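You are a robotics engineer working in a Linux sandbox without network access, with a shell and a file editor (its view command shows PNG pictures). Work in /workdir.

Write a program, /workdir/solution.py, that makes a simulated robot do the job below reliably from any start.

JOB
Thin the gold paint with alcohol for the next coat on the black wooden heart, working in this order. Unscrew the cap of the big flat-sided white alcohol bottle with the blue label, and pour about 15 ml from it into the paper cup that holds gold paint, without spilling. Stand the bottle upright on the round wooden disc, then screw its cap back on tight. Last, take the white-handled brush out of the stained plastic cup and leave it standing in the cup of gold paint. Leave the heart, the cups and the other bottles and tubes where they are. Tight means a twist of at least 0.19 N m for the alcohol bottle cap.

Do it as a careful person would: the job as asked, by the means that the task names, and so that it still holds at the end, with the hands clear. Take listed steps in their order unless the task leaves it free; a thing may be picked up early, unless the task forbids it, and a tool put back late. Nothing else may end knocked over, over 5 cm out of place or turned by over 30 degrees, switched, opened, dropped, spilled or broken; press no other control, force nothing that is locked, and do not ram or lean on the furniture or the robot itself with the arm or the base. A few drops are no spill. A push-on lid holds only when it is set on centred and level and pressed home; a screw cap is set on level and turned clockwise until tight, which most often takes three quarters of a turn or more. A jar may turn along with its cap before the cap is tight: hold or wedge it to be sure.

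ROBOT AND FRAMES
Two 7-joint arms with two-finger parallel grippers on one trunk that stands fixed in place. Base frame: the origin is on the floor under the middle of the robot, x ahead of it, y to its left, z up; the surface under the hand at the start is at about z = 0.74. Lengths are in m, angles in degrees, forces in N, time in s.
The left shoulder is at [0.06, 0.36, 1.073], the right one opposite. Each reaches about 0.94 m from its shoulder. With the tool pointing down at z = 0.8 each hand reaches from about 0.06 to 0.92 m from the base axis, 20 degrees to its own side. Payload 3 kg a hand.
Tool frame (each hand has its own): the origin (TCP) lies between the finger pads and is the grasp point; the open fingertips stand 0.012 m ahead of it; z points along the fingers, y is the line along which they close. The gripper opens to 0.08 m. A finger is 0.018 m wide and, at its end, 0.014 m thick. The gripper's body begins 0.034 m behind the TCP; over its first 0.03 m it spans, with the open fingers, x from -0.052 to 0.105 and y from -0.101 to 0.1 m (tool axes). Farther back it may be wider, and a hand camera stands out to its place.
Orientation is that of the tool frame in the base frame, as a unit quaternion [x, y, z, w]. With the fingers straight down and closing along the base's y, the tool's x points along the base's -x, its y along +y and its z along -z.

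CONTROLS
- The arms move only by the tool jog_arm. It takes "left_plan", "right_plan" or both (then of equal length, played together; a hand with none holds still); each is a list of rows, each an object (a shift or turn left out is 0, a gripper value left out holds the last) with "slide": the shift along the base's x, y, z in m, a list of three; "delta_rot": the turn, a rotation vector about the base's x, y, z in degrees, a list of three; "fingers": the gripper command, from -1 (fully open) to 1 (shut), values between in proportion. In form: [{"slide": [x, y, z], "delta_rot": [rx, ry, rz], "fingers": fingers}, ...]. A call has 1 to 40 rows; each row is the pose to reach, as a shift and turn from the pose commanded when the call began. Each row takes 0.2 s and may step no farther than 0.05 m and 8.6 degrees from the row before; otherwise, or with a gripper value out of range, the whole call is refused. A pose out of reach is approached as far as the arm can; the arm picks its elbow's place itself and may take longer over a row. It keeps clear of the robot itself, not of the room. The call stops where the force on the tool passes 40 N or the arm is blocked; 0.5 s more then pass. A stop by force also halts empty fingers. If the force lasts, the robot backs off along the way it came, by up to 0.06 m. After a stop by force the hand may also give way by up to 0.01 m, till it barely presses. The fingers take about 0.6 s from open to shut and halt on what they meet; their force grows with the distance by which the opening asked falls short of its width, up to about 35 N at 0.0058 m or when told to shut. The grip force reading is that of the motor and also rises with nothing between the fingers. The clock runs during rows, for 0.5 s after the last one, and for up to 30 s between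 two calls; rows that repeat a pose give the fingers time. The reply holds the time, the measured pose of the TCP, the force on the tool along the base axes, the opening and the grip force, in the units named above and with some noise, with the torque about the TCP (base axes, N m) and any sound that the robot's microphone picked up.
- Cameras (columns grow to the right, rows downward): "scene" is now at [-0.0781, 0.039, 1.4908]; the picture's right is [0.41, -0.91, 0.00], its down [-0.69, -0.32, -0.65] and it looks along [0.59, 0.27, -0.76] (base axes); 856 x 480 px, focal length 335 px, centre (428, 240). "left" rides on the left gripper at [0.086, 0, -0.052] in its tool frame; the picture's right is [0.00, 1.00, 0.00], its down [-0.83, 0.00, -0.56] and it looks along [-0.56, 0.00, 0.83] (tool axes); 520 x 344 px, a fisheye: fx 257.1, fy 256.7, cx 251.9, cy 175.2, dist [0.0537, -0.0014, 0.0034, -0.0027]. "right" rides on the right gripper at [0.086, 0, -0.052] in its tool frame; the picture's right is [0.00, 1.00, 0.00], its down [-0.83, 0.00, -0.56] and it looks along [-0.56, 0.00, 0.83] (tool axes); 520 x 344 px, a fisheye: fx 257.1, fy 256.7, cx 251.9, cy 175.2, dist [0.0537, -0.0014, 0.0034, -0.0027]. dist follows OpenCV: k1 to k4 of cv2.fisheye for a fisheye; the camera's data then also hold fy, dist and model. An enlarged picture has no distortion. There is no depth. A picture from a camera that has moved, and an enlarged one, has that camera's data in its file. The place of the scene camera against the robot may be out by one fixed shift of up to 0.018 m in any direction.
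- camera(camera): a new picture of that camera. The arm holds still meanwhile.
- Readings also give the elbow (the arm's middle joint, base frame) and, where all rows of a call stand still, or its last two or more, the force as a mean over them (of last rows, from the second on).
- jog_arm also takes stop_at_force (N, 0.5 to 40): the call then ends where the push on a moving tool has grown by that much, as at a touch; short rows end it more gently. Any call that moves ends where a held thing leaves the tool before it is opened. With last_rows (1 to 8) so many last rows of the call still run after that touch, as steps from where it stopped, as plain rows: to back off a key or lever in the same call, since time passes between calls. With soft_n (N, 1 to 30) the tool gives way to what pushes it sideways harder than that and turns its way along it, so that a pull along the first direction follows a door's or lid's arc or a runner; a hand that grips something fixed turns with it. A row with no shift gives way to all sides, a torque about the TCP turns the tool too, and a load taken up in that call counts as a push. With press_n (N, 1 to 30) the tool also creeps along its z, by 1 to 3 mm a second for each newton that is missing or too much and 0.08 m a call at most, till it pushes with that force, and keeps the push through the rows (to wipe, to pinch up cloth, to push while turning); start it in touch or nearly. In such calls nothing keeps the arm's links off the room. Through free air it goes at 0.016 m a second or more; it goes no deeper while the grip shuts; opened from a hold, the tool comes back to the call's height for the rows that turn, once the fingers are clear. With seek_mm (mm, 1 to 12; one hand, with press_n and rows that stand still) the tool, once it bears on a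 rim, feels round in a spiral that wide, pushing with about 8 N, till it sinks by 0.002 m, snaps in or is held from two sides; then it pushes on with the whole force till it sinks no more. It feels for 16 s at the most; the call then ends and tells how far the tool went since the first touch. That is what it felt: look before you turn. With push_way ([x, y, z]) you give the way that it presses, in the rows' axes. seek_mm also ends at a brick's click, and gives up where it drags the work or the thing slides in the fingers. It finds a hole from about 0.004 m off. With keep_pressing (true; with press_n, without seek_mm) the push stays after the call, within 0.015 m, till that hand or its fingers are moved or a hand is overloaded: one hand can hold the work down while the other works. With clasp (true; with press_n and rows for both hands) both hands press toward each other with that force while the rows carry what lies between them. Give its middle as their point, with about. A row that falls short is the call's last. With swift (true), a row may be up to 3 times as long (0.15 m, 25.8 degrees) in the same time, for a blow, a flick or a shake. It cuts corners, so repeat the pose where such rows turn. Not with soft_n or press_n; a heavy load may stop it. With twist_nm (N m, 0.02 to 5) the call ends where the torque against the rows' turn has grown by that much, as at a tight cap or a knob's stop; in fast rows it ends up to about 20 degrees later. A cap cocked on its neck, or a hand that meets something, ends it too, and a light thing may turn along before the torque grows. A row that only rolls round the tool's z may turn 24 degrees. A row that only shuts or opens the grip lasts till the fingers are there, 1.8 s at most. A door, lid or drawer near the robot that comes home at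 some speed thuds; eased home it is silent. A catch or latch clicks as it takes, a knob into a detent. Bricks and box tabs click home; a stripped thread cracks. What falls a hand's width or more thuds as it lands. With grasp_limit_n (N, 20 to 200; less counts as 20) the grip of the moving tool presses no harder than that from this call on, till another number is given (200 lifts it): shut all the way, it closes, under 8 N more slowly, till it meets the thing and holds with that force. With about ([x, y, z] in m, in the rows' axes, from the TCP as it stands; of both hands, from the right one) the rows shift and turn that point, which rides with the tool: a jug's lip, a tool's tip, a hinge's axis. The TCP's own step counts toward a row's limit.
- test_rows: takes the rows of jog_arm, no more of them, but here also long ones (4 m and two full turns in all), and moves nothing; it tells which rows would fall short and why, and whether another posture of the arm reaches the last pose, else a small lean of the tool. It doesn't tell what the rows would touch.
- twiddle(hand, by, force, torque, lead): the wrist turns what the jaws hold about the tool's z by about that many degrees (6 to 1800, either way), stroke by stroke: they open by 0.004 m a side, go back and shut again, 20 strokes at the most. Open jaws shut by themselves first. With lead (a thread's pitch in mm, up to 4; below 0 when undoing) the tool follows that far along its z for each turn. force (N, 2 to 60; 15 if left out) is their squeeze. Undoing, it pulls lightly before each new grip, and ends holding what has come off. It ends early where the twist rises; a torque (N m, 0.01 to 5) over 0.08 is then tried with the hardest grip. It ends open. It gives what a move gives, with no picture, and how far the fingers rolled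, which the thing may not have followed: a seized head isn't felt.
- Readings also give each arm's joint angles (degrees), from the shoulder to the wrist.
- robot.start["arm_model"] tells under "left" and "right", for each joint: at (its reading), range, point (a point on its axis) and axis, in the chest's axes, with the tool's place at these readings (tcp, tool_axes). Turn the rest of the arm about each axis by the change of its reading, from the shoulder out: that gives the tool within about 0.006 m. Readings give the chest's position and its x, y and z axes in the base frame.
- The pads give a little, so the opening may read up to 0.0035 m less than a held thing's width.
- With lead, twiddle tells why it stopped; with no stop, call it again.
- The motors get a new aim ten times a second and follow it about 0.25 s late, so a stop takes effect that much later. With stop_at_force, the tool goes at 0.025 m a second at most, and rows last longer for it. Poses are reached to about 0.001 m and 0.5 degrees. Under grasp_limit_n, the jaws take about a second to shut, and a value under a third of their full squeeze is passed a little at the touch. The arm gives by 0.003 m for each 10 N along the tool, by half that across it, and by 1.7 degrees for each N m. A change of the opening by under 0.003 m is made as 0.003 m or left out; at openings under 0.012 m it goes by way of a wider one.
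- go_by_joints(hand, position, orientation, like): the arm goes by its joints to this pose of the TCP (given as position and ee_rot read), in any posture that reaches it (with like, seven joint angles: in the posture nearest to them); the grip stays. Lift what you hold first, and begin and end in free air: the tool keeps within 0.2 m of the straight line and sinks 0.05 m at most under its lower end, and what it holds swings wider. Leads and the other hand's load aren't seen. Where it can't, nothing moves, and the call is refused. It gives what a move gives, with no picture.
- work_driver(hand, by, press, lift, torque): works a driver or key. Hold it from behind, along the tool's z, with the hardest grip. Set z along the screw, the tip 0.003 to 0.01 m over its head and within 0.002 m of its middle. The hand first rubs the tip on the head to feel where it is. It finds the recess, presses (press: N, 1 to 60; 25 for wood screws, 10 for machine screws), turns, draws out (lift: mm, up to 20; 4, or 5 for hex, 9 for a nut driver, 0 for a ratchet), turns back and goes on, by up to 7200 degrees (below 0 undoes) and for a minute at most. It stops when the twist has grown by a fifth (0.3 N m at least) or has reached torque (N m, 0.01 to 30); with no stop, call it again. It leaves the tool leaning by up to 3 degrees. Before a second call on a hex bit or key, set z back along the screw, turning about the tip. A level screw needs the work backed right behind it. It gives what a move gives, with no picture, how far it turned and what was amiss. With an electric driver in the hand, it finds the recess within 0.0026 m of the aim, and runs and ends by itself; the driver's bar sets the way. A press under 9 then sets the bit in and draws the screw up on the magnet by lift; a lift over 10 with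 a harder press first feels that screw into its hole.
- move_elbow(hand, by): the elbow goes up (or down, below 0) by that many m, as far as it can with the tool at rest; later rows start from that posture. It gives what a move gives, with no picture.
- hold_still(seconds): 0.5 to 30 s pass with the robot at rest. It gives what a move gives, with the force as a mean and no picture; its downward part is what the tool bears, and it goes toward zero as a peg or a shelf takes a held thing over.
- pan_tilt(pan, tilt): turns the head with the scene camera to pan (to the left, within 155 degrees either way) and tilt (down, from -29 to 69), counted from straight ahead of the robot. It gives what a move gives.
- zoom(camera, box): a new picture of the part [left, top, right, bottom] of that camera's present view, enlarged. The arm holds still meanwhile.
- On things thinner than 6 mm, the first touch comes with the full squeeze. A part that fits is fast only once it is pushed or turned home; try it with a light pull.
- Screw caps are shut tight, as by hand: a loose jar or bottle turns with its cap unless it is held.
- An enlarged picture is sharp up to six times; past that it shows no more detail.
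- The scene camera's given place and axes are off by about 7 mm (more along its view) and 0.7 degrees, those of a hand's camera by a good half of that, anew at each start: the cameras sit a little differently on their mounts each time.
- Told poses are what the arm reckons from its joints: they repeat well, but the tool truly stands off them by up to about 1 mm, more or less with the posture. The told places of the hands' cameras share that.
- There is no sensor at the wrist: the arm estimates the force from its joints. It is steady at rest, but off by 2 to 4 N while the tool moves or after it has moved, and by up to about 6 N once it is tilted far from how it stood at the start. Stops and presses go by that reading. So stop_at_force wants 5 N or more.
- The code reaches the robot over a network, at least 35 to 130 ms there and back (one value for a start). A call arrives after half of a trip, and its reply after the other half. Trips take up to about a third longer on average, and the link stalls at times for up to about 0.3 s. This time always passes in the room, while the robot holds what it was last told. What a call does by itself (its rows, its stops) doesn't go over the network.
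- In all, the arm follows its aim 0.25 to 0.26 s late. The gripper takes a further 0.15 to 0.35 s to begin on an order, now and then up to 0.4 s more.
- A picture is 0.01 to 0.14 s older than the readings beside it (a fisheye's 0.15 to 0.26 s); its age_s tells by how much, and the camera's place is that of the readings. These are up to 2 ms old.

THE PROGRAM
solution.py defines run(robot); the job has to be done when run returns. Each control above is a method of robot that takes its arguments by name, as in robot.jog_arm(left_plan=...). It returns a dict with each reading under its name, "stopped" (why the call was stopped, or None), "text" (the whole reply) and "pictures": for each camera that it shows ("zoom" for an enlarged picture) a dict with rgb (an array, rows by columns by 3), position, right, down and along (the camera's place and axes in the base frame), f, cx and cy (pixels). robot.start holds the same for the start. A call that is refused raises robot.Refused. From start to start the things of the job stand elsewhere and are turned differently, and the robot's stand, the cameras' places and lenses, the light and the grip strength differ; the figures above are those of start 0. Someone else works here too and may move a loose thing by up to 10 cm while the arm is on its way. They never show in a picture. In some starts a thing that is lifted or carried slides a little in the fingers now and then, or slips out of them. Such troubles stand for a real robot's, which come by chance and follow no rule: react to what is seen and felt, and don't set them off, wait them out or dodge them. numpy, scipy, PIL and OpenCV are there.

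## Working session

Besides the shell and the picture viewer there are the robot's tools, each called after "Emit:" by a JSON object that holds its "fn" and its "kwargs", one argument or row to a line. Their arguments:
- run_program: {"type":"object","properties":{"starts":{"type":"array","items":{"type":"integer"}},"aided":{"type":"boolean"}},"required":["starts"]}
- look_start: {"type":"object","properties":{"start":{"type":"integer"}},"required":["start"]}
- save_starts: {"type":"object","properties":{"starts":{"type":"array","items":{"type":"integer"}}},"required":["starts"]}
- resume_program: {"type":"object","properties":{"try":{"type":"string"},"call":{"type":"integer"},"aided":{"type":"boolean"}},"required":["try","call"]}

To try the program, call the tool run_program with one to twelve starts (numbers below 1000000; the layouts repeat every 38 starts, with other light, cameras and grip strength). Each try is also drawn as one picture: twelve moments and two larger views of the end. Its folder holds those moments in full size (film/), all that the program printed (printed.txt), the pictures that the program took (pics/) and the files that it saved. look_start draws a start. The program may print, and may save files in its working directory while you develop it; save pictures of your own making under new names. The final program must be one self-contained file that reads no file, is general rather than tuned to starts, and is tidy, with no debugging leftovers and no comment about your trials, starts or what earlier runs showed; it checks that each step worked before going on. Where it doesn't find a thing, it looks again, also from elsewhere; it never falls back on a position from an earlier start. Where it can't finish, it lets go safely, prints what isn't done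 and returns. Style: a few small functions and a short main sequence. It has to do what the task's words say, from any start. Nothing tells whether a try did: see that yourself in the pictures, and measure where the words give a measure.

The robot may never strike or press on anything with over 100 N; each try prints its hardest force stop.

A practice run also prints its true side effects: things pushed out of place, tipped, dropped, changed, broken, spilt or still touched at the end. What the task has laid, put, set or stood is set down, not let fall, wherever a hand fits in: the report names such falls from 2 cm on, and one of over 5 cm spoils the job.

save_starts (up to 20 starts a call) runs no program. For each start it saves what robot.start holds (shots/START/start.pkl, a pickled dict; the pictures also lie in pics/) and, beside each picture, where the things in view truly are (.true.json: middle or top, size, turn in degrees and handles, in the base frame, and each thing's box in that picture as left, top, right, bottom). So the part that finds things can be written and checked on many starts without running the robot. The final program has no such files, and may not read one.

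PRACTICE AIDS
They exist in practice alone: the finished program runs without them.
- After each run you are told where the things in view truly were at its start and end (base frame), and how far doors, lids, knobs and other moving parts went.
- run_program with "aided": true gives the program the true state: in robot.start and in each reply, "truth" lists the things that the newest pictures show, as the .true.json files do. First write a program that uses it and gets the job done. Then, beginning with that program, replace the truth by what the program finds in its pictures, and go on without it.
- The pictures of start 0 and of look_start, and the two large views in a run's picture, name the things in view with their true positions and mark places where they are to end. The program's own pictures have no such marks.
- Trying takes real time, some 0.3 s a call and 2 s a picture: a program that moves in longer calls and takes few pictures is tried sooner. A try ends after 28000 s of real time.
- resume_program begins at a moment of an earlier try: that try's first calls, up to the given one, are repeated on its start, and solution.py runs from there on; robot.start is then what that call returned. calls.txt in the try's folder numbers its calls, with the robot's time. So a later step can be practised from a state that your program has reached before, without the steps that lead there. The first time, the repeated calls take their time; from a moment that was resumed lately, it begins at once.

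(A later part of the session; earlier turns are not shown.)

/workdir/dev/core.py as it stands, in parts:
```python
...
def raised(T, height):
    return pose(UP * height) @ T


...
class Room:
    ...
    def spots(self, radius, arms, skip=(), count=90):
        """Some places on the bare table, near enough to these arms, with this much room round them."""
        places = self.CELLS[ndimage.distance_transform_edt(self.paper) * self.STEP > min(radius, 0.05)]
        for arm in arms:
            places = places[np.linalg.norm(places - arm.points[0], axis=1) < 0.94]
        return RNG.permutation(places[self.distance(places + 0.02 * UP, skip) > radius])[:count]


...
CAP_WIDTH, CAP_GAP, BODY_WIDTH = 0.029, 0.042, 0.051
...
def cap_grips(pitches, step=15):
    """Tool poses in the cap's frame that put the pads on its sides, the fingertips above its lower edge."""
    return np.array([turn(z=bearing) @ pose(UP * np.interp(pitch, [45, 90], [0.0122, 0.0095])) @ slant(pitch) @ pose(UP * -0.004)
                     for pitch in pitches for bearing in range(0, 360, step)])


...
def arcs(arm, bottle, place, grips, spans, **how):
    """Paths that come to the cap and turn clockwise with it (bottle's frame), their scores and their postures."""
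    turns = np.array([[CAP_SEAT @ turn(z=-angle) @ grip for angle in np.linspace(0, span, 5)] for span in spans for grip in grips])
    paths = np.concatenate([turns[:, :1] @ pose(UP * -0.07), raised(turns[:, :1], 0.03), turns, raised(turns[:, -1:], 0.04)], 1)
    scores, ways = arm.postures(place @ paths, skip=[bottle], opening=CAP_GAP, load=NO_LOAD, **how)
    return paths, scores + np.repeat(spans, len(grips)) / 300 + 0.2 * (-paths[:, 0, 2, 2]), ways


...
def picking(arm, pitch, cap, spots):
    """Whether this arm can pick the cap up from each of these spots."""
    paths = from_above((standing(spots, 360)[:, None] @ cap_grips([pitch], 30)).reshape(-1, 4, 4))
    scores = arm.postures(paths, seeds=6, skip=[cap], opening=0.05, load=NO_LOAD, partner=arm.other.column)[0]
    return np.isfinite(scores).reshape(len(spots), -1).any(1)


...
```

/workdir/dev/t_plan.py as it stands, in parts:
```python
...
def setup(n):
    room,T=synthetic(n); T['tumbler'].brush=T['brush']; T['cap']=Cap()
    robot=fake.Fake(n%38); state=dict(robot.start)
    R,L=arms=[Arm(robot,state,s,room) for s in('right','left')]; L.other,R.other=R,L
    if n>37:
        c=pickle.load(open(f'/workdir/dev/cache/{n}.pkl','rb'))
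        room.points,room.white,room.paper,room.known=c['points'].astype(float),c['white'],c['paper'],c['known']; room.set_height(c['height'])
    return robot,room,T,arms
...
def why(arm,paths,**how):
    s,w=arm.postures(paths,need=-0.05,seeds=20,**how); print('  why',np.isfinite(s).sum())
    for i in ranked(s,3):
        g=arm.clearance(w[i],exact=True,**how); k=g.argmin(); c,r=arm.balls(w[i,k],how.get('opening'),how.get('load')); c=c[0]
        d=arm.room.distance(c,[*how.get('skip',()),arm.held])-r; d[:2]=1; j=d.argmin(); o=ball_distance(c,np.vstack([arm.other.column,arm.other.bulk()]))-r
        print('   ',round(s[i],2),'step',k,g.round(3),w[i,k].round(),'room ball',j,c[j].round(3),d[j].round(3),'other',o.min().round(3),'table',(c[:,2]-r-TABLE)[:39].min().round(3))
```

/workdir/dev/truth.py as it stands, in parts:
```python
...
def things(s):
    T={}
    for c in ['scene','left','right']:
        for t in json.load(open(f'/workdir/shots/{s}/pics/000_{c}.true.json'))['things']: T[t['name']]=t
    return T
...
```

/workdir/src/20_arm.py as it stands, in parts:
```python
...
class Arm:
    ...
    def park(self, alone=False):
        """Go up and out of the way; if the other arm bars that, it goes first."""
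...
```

```bash
cd /workdir/dev; cat > t_d.py <<'EOF'
from t_plan import *
np.set_printoptions(precision=2,suppress=True,linewidth=200)
for n in map(int,sys.argv[1:]):
    robot,room,T,arms=setup(n); b=T['bottle']; R,L=arms; disc=T['disc']; cap=T['cap']
    for a in arms: a.park()
    room.things.remove(b); spots=room.spots(0.04,[R],count=120)
    for p in (70,62,55,50,45):
        P,s,w=arcs(R,b,raised(disc.pose,0.006),cap_grips([p],10),[40],need=0.005)
        ok=picking(R,p,cap,spots)
        print(n,p,'arcs',np.isfinite(s).sum(),s.max().round(2),'spots',ok.sum(),spots[ok][:5,:2].round(2).tolist(),flush=True)
    if n in (41,74): why(R,raised(disc.pose,0.006)@arcs(R,b,disc.pose,cap_grips([55],10),[40])[0],opening=CAP_GAP)
EOF
(OMP_NUM_THREADS=1 timeout 570 python3 t_d.py 75 41 55 > /tmp/a.txt 2>&1 &  OMP_NUM_THREADS=1 timeout 570 python3 t_d.py 74 64 > /tmp/b.txt 2>&1; wait); cat /tmp/a.txt /tmp/b.txt
```

```text
75 70 arcs 0 -inf spots 4 [[0.44, -0.17], [0.67, -0.19], [0.66, -0.2], [0.67, -0.2]]
75 62 arcs 0 -inf spots 1 [[0.43, -0.22]]
75 55 arcs 0 -inf spots 1 [[0.43, -0.22]]
75 50 arcs 1 0.55 spots 0 []
75 45 arcs 0 -inf spots 0 []
41 70 arcs 0 -inf spots 12 [[0.89, -0.34], [0.87, -0.39], [0.81, -0.02], [0.83, -0.41], [0.8, -0.49]]
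41 62 arcs 4 1.66 spots 6 [[0.7, 0.19], [0.34, -0.05], [0.8, -0.06], [0.41, -0.31], [0.4, -0.28]]
41 55 arcs 5 1.67 spots 3 [[0.34, -0.05], [0.82, -0.02], [0.41, -0.34]]
41 50 arcs 6 1.64 spots 2 [[0.37, -0.18], [0.41, -0.34]]
41 45 arcs 5 1.63 spots 2 [[0.41, -0.37], [0.4, -0.32]]
  why 5
    1.37 step 2 [0.06 0.08 0.04 0.04 0.06 0.07 0.05 0.04] [   5.   56.    5.   69.   -8.   21. -177.] room ball 5 [ 1.02 -0.2   0.82] 0.036 other 0.442 table 0.02
    1.36 step 3 [0.07 0.08 0.05 0.04 0.05 0.06 0.07 0.06] [   0.   57.   13.   68.  -20.   22. -170.] room ball 5 [ 1.02 -0.19  0.83] 0.042 other 0.442 table 0.025
    1.31 step 1 [0.11 0.06 0.07 0.08 0.08 0.08 0.07 0.07] [ -23.   69.   55.   63.  -50.   36. -185.] room ball 5 [ 1.05 -0.15  0.94] 0.064 other 0.447 table 0.139
55 70 arcs 2 0.78 spots 35 [[0.8, -0.34], [0.71, 0.05], [0.53, 0.13], [0.53, 0.11], [0.82, -0.35]]
55 62 arcs 3 0.41 spots 20 [[0.71, 0.05], [0.53, 0.13], [0.64, 0.22], [0.8, -0.05], [0.68, 0.0]]
55 55 arcs 0 -inf spots 11 [[0.71, 0.05], [0.68, 0.0], [0.64, 0.19], [0.85, -0.28], [0.78, -0.05]]
55 50 arcs 0 -inf spots 4 [[0.71, 0.05], [0.69, 0.1], [0.65, 0.17], [0.65, 0.13]]
55 45 arcs 1 0.69 spots 1 [[0.69, 0.1]]
74 70 arcs 0 -inf spots 2 [[0.67, -0.2], [0.65, -0.23]]
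74 62 arcs 1 0.98 spots 2 [[0.64, -0.2], [0.43, 0.23]]
74 55 arcs 2 1.51 spots 0 []
74 50 arcs 3 1.63 spots 1 [[0.64, -0.2]]
74 45 arcs 2 1.61 spots 0 []
  why 4
    1.21 step 2 [0.05 0.04 0.03 0.04 0.06 0.07 0.08 0.07] [ -21.   71.   43.   53.  -38.   34. -189.] room ball 4 [ 0.37 -0.46  1.08] 0.031 other 0.446 table 0.097
    1.18 step 3 [0.09 0.1  0.07 0.07 0.08 0.1  0.08 0.07] [  -1.   62.    4.   57.   -9.   26. -173.] room ball 5 [ 1.07 -0.32  0.85] 0.07 other 0.442 table 0.049
    0.34 step 0 [0.01 0.02 0.02 0.02 0.03 0.04 0.05 0.06] [ -37.   69.   62.   66.  -50.   41. -195.] room ball 4 [ 0.35 -0.52  1.1 ] 0.01 other 0.455 table 0.193
64 70 arcs 0 -inf spots 21 [[0.81, -0.35], [0.86, -0.25], [0.88, -0.4], [0.74, 0.08], [0.8, -0.51]]
64 62 arcs 2 1.11 spots 3 [[0.82, -0.01], [0.87, -0.28], [0.84, -0.47]]
64 55 arcs 3 1.56 spots 1 [[0.87, -0.28]]
64 50 arcs 4 1.6 spots 0 []
64 45 arcs 4 1.57 spots 0 []
```

```bash
cd /workdir; ls; ls src dev; wc -l src/*.py; cat dev/build.sh
```

```text
__pycache__
dev
pics
runs
shots
solution.py
src
start0
dev:
__pycache__
build.sh
cache
core.py
fake.py
harness.py
kin.py
lg.py
lib.py
m0.png
m1.png
m2.png
mkcache.py
mont.py
recache.py
replay.py
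t_b2.py
t_brush.py
t_cal.py
t_d.py
t_det.py
t_find.py
t_fing.py
t_fing2.py
t_fit.py
t_h.py
t_map.py
t_o.py
t_p2.py
t_p3.py
t_p4.py
t_p5.py
t_p6.py
t_plan.py
t_v.py
truth.py
util.py
world.npz
world.py
x_1.py
x_2.py
x_3.py
x_4.py
x_common.py
x_hand.py
x_survey.py

src:
10_base.py
20_arm.py
25_view.py
28_things.py
29_calibrate.py
30_room.py
35_survey.py
40_handling.py
50_open.py
55_carry.py
70_close.py
   77 src/10_base.py
  316 src/20_arm.py
   88 src/25_view.py
  222 src/28_things.py
   55 src/29_calibrate.py
  113 src/30_room.py
   90 src/35_survey.py
  105 src/40_handling.py
  167 src/50_open.py
   46 src/55_carry.py
   24 src/70_close.py
 1303 total
#!/bin/bash
# build.sh [extra.py] : solution.py = src/*.py + extra
cd /workdir; cat src/[0-9]*.py > dev/core.py; cat dev/core.py $1 > solution.py; python3 -m py_compile solution.py && wc -l solution.py
```

```bash
cd /workdir; cat src/00*.py src/10_base.py src/20_arm.py 2>/dev/null
```

```text
"""Thin the gold paint: open the alcohol bottle, pour 15 ml, stand it on the disc, cap it, move the brush.

The hand cameras survey the table, calibrate themselves on it and map what stands there.
Every reach is then planned against that map, and every step is checked by sight or touch.
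"""
import copy
import functools
import itertools

import cv2
import numpy as np
from scipy import ndimage, optimize, spatial
from scipy.spatial.transform import Rotation

TABLE = 0.74
UP = np.array([0.0, 0.0, 1.0])
RNG = np.random.default_rng(0)


class Trouble(Exception):
    """A step could not be done."""


# ---------------------------------------------------------------- geometry

def unit(v):
    v = np.asarray(v, float)
    return v / (np.linalg.norm(v, axis=-1, keepdims=True) + 1e-12)


def turn(x=0.0, y=0.0, z=0.0):
    """The pose that turns by this rotation vector (degrees)."""
    return pose(rotation=Rotation.from_rotvec([x, y, z], degrees=True).as_matrix())


def pose(position=(0, 0, 0), rotation=np.eye(3)):
    T = np.eye(4)
    T[:3, :3], T[:3, 3] = rotation, position
    return T


def apply(T, points):
    """Points (n, 3) carried by one pose or by a stack of poses."""
    return points @ np.swapaxes(T[..., :3, :3], -1, -2) + T[..., None, :3, 3]


def raised(T, height):
    return pose(UP * height) @ T


def difference(a, b):
    """Shift and rotation vector (degrees) that lead from pose a to pose b."""
    rotation = Rotation.from_matrix(b[:3, :3] @ a[:3, :3].T)
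    return b[:3, 3] - a[:3, 3], rotation.as_rotvec(degrees=True)


def between(a, b, count):
    """count poses on the straight way from a (left out) to b."""
    shift, spin = difference(a, b)
    return [pose(a[:3, 3] + s * shift, turn(*s * spin)[:3, :3] @ a[:3, :3])
            for s in np.linspace(0, 1, count + 1)[1:]]


def slant(pitch, camera_up=True):
    """A tool that points along +x, pitch degrees below level, its jaws closing level."""
    return turn(y=90 + pitch) @ turn(z=180 * camera_up)


def ring(radius, height=0.0, count=32):
    a = np.linspace(0, 2 * np.pi, count, endpoint=False)
    return np.stack([radius * np.cos(a), radius * np.sin(a), np.full(count, height)], 1)


def ranked(scores, limit=None):
    """Indices of the finite scores, best first."""
    order = np.argsort(-scores)
    return order[np.isfinite(scores[order])][:limit]


# ---------------------------------------------------------------- the arms

CAMERA = pose([0.086, 0, -0.052]) @ turn(y=-34.25) @ turn(z=90)   # in the tool frame
# Balls that cover the hand: x, y, z in the tool frame, and radius.
HAND = np.array([(0, y, z, 0.024) for z in (-0.056, -0.092) for y in np.linspace(-0.083, 0.083, 7)]
                + [(0, 0, z, 0.048) for z in (-0.135, -0.175, -0.215, -0.255)]
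                + [(-0.039, y, z, 0.018) for y in (-0.0105, 0.0105) for z in (-0.0525, -0.0735)]
                + [(0.092, 0, -0.065, 0.021), (0.058, 0, -0.082, 0.013), (0, -0.065, -0.132, 0.028), (0, 0.075, -0.118, 0.02)])
# Balls that cover the links: at a joint, then so far along two joint axes, and radius.
LINKS = [(1, 1, 0.06, 2, 0, 0.08), (1, 1, -0.06, 2, 0, 0.08), (2, 1, 0, 2, 0, 0.07),
         (3, 3, 0.055, 4, 0, 0.072), (3, 3, -0.055, 4, 0, 0.072),
         (4, 4, 0.37, 5, 0, 0.065), (4, 4, 0.30, 5, 0, 0.062), (4, 4, 0.24, 5, 0.005, 0.06),
         (4, 4, 0.18, 5, 0.045, 0.052), (4, 4, 0.12, 5, 0.072, 0.046), (4, 4, 0.06, 5, 0.082, 0.05),
         (4, 4, 0, 5, 0.075, 0.062), (4, 4, 0, 5, 0.01, 0.058)]
FINGER = [(0.007, 0.005, 0.012), (0.011, -0.007, 0.014), (0.019, -0.02, 0.016), (0.024, -0.032, 0.016)]
NO_LOAD = np.zeros((0, 4))
OPEN = 0.08


class Arm:
    """One arm: its kinematics, its clearance from the room, and its moves."""

    def __init__(self, robot, state, side, room):
        self.robot, self.state, self.side, self.room = robot, state, side, room
        self.sign = 1 if side == 'left' else -1
        model, chest = state['arm_model'][side], np.array(state['chest position'])
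        self.zero = np.array(model['at'])
        self.low, self.high = np.array(model['range']).T
        self.points, self.axes = model['point'] + chest, unit(model['axis'])
        self.tool = pose(model['tcp'] + chest, Rotation.from_matrix(np.transpose(model['tool_axes'])).as_matrix())
        self.column = np.array([(*self.points[0, :2], z, 0.095) for z in np.arange(TABLE + 0.05, 1.1, 0.07)])
        self.other = None
        self.held = None
        self.grasp = np.eye(4)       # pose of what the hand holds, in the tool frame
        self.mount = np.eye(4)       # true pose of the hand camera in its nominal frame

    def read(self, name):
        return np.array(self.state[f'{self.side}_{name}'])

    @property
    def joints(self):
        return self.read('joint angles')

    @property
    def pose(self):
        return pose(self.read('position'), Rotation.from_quat(self.read('ee_rot')).as_matrix())

    @property
    def load(self):
        return NO_LOAD if self.held is None else self.held.carried(self.grasp)

    def forward(self, q):
        """Tool poses, joint points and joint axes for the postures q (n, 7)."""
        angles = np.radians(np.atleast_2d(q) - self.zero)[:, :, None, None]
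        R, t = np.tile(np.eye(3), (len(angles), 1, 1)), np.zeros((len(angles), 3))
        points, axes = np.empty((2, len(angles), 7, 3))
        for i, (point, axis) in enumerate(zip(self.points, self.axes)):
            K = np.cross(np.eye(3), axis)
            points[:, i], axes[:, i] = R @ point + t, R @ axis
            R = R @ (np.eye(3) + np.sin(angles[:, i]) * K + (1 - np.cos(angles[:, i])) * (K @ K))
            t = points[:, i] - R @ point
        T = np.tile(np.eye(4), (len(angles), 1, 1))
        T[:, :3, :3], T[:, :3, 3] = R, t
        return T @ self.tool, points, axes

    def solve(self, q, error, rows=slice(0, 6), rounds=6):
        """Least joint steps, as the robot takes them, that cancel these rows of error(tool poses)."""
        for _ in range(rounds):
            T, points, axes = self.forward(q)
            J = np.concatenate([np.cross(axes, T[:, None, :3, 3] - points), axes], 2)[:, :, rows]
            e = error(T)
            gram = J.transpose(0, 2, 1) @ J + 1e-4 * np.eye(J.shape[2])
            step = np.degrees(J @ np.linalg.solve(gram, e[..., None]))[..., 0]
            q = np.clip(q + step / np.maximum(1, np.abs(step).max(1, keepdims=True) / 25), self.low, self.high)
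        return q, np.abs(e).max(1) < 0.002

    def inverse(self, goals, q, rounds=6):
        def error(T):
            spin = Rotation.from_matrix(goals[:, :3, :3] @ T[:, :3, :3].transpose(0, 2, 1))
            return np.concatenate([goals[:, :3, 3] - T[:, :3, 3], spin.as_rotvec()], 1)
        return self.solve(q, error, rounds=rounds)

    def balls(self, q, opening=None, load=None):
        """Centres (n, k, 3) and radii (k) of balls over the links, the hand and its load, in that order."""
        half = (self.read('opening') if opening is None else opening) / 2
        fingers = [(0, s * (half + y), z, 0.012) for s in (-1, 1) for y, z in ((0.006, 0.003), (0.017, -0.021))]
        carried = np.vstack([HAND, fingers, self.load if load is None else load])
        T, points, axes = self.forward(q)
        links = [points[:, j] + s * axes[:, a] + t * axes[:, b] for j, a, s, b, t, _ in LINKS]
        centres = np.concatenate([np.stack(links, 1), apply(T, carried[:, :3])], 1)
        return centres, np.concatenate([[link[-1] for link in LINKS], carried[:, 3]])

    def outline(self):
        """Balls (base frame) that cover what the hand camera sees of its own fingers."""
        half = self.read('opening') / 2
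        balls = np.array([(0, s * (half + y), z, r) for s in (-1, 1) for y, z, r in FINGER])
        return np.column_stack([apply(self.pose, balls[:, :3]), balls[:, 3]])

    def bulk(self, q=None, **how):
        """Balls (base frame) that cover the arm in these postures, or in its present one."""
        centres, radii = self.balls(self.joints if q is None else q, **how)
        return np.column_stack([centres.reshape(-1, 3), np.tile(radii, len(centres))])

    def clearance(self, q, opening=None, load=None, skip=(), partner=None, exact=False):
        """How far each posture keeps from the room (but for the things in skip) and from the robot.

        partner holds the balls to assume for the other arm. In exact moves the hand may come nearer."""
        centres, radii = self.balls(q, opening, load)
        body = len(LINKS) + len(HAND)
        rest = np.vstack([self.other.column, self.other.bulk() if partner is None else partner])
        gaps = ball_distance(centres, rest) - radii
        gaps[:, 2:] = np.minimum(gaps[:, 2:], self.room.distance(centres[:, 2:], [*skip, self.held, self.other.held]) - radii[2:])
        gaps[:, 8:] = np.minimum(gaps[:, 8:], ball_distance(centres[:, 8:], self.column) - radii[8:] - 0.01)
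        gaps[:, len(LINKS):] *= 1 + 0.3 * exact
        gaps[:, body:body + 4] *= 1 + 1.5 * exact
        return np.minimum(gaps.min(1), (centres[:, :body, 2] - radii[:body] - TABLE).min(1) * (1 + 1.5 * exact))

    def trace(self, paths, q, need, how):
        """Follow each path from near its posture in q: the score, whether the margins are kept, and the postures.

        The score grows with the clearance and with the room left in the joints."""
        q, alive = self.inverse(paths[:, 0], q, 22)
        ways, score, kept = np.repeat(q[:, None], paths.shape[1], 1), np.full(len(q), np.inf), alive.copy()
        for step in range(paths.shape[1]):
            i = np.flatnonzero(alive)
            if not len(i):
                break
            last = ways[i, step - 1]
            ways[i, step], reached = self.inverse(paths[i, step], last, 5)
            q = ways[i, step]
            room = np.minimum(np.minimum(q - self.low, self.high - q).min(1), q[:, 3] - 30)
            gap = self.clearance(q, exact=True, **how)
            alive[i] = reached & (gap > need - 0.03) & (np.abs(q - last).max(1) < 35)
            kept[i] &= (gap > need) & (room > 500 * need)
            score[i] = np.minimum(score[i], np.minimum(gap / 0.03, 1) + np.minimum(0.6, np.minimum(room / 40, room / 10 - 0.9)))
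        return np.where(alive, score - 0.0006 * np.abs(ways[:, 0] - self.joints).sum(1), -np.inf), kept & alive, ways

    def postures(self, paths, need=0.01, seeds=12, **how):
        """For each path of tool poses (c, m, 4, 4), the score of the best way along it (-inf: none) and its postures.

        The search begins with random postures and then varies the most promising ones."""
        which = np.repeat(np.arange(len(paths)), seeds)
        q = RNG.uniform(self.low, self.high, (len(which), 7)) * [.6, .9, .7, 1, 1, .9, 1]
        q[:, 3], q[::seeds] = 110, self.joints
        best, ways = np.full(len(paths), -np.inf), np.zeros((*paths.shape[:2], 7))
        for spread in (25, 10, 0):
            score, kept, found = self.trace(paths[which], q, need, how)
            for i in ranked(np.where(kept, score, -np.inf)):
                if score[i] > best[which[i]]:
                    best[which[i]], ways[which[i]] = score[i], found[i]
            order = ranked(score)
            firsts = np.sort(np.unique(which[order], return_index=True)[1])
            parents = np.repeat(order[firsts][:len(paths) // 6 + 3], seeds)
            if not len(parents):
                break
            which, q = which[parents], found[parents, 0] + RNG.normal(0, spread, (len(parents), 7))
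        return best, ways

    def vantages(self, target, bearings=range(0, 360, 30), slopes=(55, 70), reaches=(0.28, 0.38), partner=None):
        """Postures, with their scores, in which the hand camera has a free sight of the target."""
        offsets = np.array([(turn(z=bearing) @ turn(y=-slope))[:3, 0] * reach
                            for bearing, slope, reach in itertools.product(bearings, slopes, reaches)])
        lines = target + np.linspace(0.35, 1, 12)[:, None] * offsets[:, None]
        partner = self.other.bulk() if partner is None else partner
        free = np.minimum(self.room.distance(lines), ball_distance(lines, partner)).min(1)
        tools = aimed(target + offsets, target)
        scores, ways = self.postures(tools[:, None], need=0.015, seeds=3, partner=partner)
        return scores + np.repeat(np.where(free > 0.01, np.minimum(free / 0.04, 1), -np.inf), len(tools) // len(free)), ways

    def route(self, goal, upright=None, count=24):
        """Postures that lead clear of everything to the posture goal, or None.

        upright is a direction in the tool frame that has to keep pointing up."""
        ends = np.array([self.joints, goal])
        heights = self.forward(ends)[0][:, 2, 3]
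        s = np.linspace(0, 1, count)
        need = np.minimum(0.025, self.clearance(ends) - 0.002)
        if need[1] < -0.002:
            return None
        need = np.minimum(0.025, np.minimum(need[0] + 0.1 * s, need[1] + 0.1 * (1 - s)))
        for tries, spread in ((12, 10), (120, 45), (400, 80)):
            bend = np.linspace(0, 1, tries)[:, None, None] * np.sin(np.pi * s)[:, None]
            q = ends[0] + np.outer(s, ends[1] - ends[0]) + bend * RNG.normal(0, spread, (tries, 1, 7))
            z = (np.interp(s, [0, 1], heights) + bend[..., 0] * RNG.uniform(0, 0.3, (tries, 1))).ravel()

            def error(T):
                lean = [] if upright is None else np.cross(T[:, :3, :3] @ upright, UP).T[:2]
                return np.column_stack([z - T[:, 2, 3], *lean])
            q, ok = self.solve(q.reshape(-1, 7), error, slice(2, 3 if upright is None else 5), 10)
            ok &= self.clearance(q) > np.tile(need, tries)
            q = q.reshape(tries, count, 7)
            q[:, -1] = goal
            steps = np.abs(np.diff(q, axis=1)).max(2)
            good = ok.reshape(tries, count)[:, 1:-1].all(1) & (steps.max(1) < 22)
            if good.any():
                return q[np.where(good, steps.sum(1), np.inf).argmin()]
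        return None

    def call(self, control, **arguments):
        reply = getattr(self.robot, control)(**arguments)
        self.state.update(reply)
        if self.held is not None:
            self.held.pose = self.pose @ self.grasp
        return reply

    def follow(self, route, upright=None):
        """Drive along a route in hops short enough to stay on it."""
        tools, at = self.forward(route)[0], 0

        def straight(end):
            line = self.forward(np.linspace(route[at], route[end], end - at + 1))[0]
            stray = np.abs(line - tools[at:end + 1]).max(0)
            return stray[:3, 3].max() < 0.008 and stray[:3, :3].max() < (0.1 if upright is None else 0.05)
        while at < len(route) - 1:
            at = next(end for end in range(len(route) - 1, at, -1) if end == at + 1 or straight(end))
            reply = self.call('go_by_joints', hand=self.side, position=tools[at, :3, 3].tolist(),
                              orientation=Rotation.from_matrix(tools[at, :3, :3]).as_quat().tolist(),
                              like=route[at].tolist())
            if reply['stopped']:
                raise Trouble(f'the {self.side} arm was stopped on its way: {reply["stopped"]}')

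    def travel(self, scores, ways):
        """Go to the start of the best of these ways that can be reached; tells which."""
        upright = None if self.held is None else self.pose[2, :3]
        for i in ranked(scores, 8):
            route = self.route(ways[i, 0], upright)
            if route is not None:
                try:
                    self.follow(route, upright)
                    return i
                except self.robot.Refused:
                    continue
        raise Trouble(f'the {self.side} arm finds no clear way')

    def move(self, *goals, speed=0.1, spin=25, opening=None, **options):
        """Straight moves through the goals at speed (m/s) and spin (degrees/s); tells why it stopped."""
        poses = [self.pose]
        for goal in goals:
            shift, angle = map(np.linalg.norm, difference(poses[-1], goal))
            poses += between(poses[-1], goal, int(np.ceil(max(shift / speed, angle / spin, 0.01) / 0.2)))
        grip = {} if opening is None else {'fingers': 1 - 2 * opening / OPEN}
        for i in range(0, len(poses) - 1, 40):
            steps = [difference(poses[i], p) for p in poses[i + 1:i + 41]]
            rows = [{'slide': s.tolist(), 'delta_rot': r.tolist(), **grip} for s, r in steps]
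            reply = self.call('jog_arm', **{f'{self.side}_plan': rows}, **options)
            if reply['stopped']:
                return reply['stopped']
            if 'out of reach' in reply['text'] and np.linalg.norm(difference(self.pose, poses[i + len(rows)])[0]) > 0.003:
                raise Trouble(f'the {self.side} arm falls short')
        return None

    def grip(self, opening, **options):
        """Set the jaws (0 shuts them); tells how far open they then are."""
        self.call('jog_arm', **{f'{self.side}_plan': [{'fingers': 1 - 2 * opening / OPEN}]}, **options)
        return float(self.read('opening'))

    def hold(self, thing):
        """Count the thing, as it now lies, as part of the hand."""
        self.held, self.grasp = thing, np.linalg.inv(self.pose) @ thing.pose

    def release(self, opening):
        self.held = None
        self.grip(opening)

    def lower(self, depth):
        """Sink by depth at most, till the hand or its load bears on something; tells whether it did."""
        goal = raised(self.pose, -depth)
        for _ in range(4):
            height = self.pose[2, 3]
            stopped = self.move(goal, speed=0.01, stop_at_force=6)
            if not stopped or height - self.pose[2, 3] < 0.002:
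                break
        return bool(stopped)

    def picture(self):
        self.call('hold_still', seconds=0.5)
        return View(self.robot.camera(camera=self.side)['pictures'][self.side], self)

    def look(self, thing):
        """A picture, and an enlarged one of the thing."""
        view = self.picture()
        return [view, view.enlarged((thing.place + thing.top) / 2, 0.045 + 0.3 * thing.circle[1] + thing.circle[0])]

    def park(self, alone=False):
        """Go up and out of the way; if the other arm bars that, it goes first."""
        if self.sign * self.pose[1, 3] > 0.49 and self.pose[2, 3] > 1.19 and self.pose[0, 3] < 0.43:
            return
        lean = slant(90, False) if self.held is None else pose(rotation=self.pose[:3, :3])
        spots = [pose([x, self.sign * y, z]) @ turn(z=yaw) @ lean
                 for x, y, z in ((0.36, 0.56, 1.2), (0.42, 0.5, 1.25)) for yaw in range(-180, 180, 45)]
        try:
            self.travel(*self.postures(np.array(spots)[:, None]))
        except Trouble:
            if alone:
                raise
            self.other.park(True)
            self.park(True)


def aimed(eyes, targets, rolls=range(0, 360, 30)):
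    """Tool poses that put the hand camera at each eye, facing its target, in each of the rolls."""
    eyes, targets = np.broadcast_arrays(np.atleast_2d(eyes), targets)
    along = unit(targets - eyes)
    right = unit(np.cross(along, [0.6, 0.8, 0]))
    cameras = np.array([pose(*p) for p in zip(eyes, np.stack([right, np.cross(along, right), along], 2))])
    tools = np.array([turn(z=roll) @ turn(x=-10) @ np.linalg.inv(CAMERA) for roll in rolls])
    return (cameras[:, None] @ tools).reshape(-1, 4, 4)


def ball_distance(points, balls):
    """Distance of each point from the nearest of the balls (m, 4)."""
    parts = np.array_split(points.reshape(-1, 3), points.size * len(balls) // 6000000 + 1)
    gaps = [(spatial.distance.cdist(part, balls[:, :3]) - balls[:, 3]).min(1) for part in parts]
    return np.concatenate(gaps).reshape(points.shape[:-1])
```

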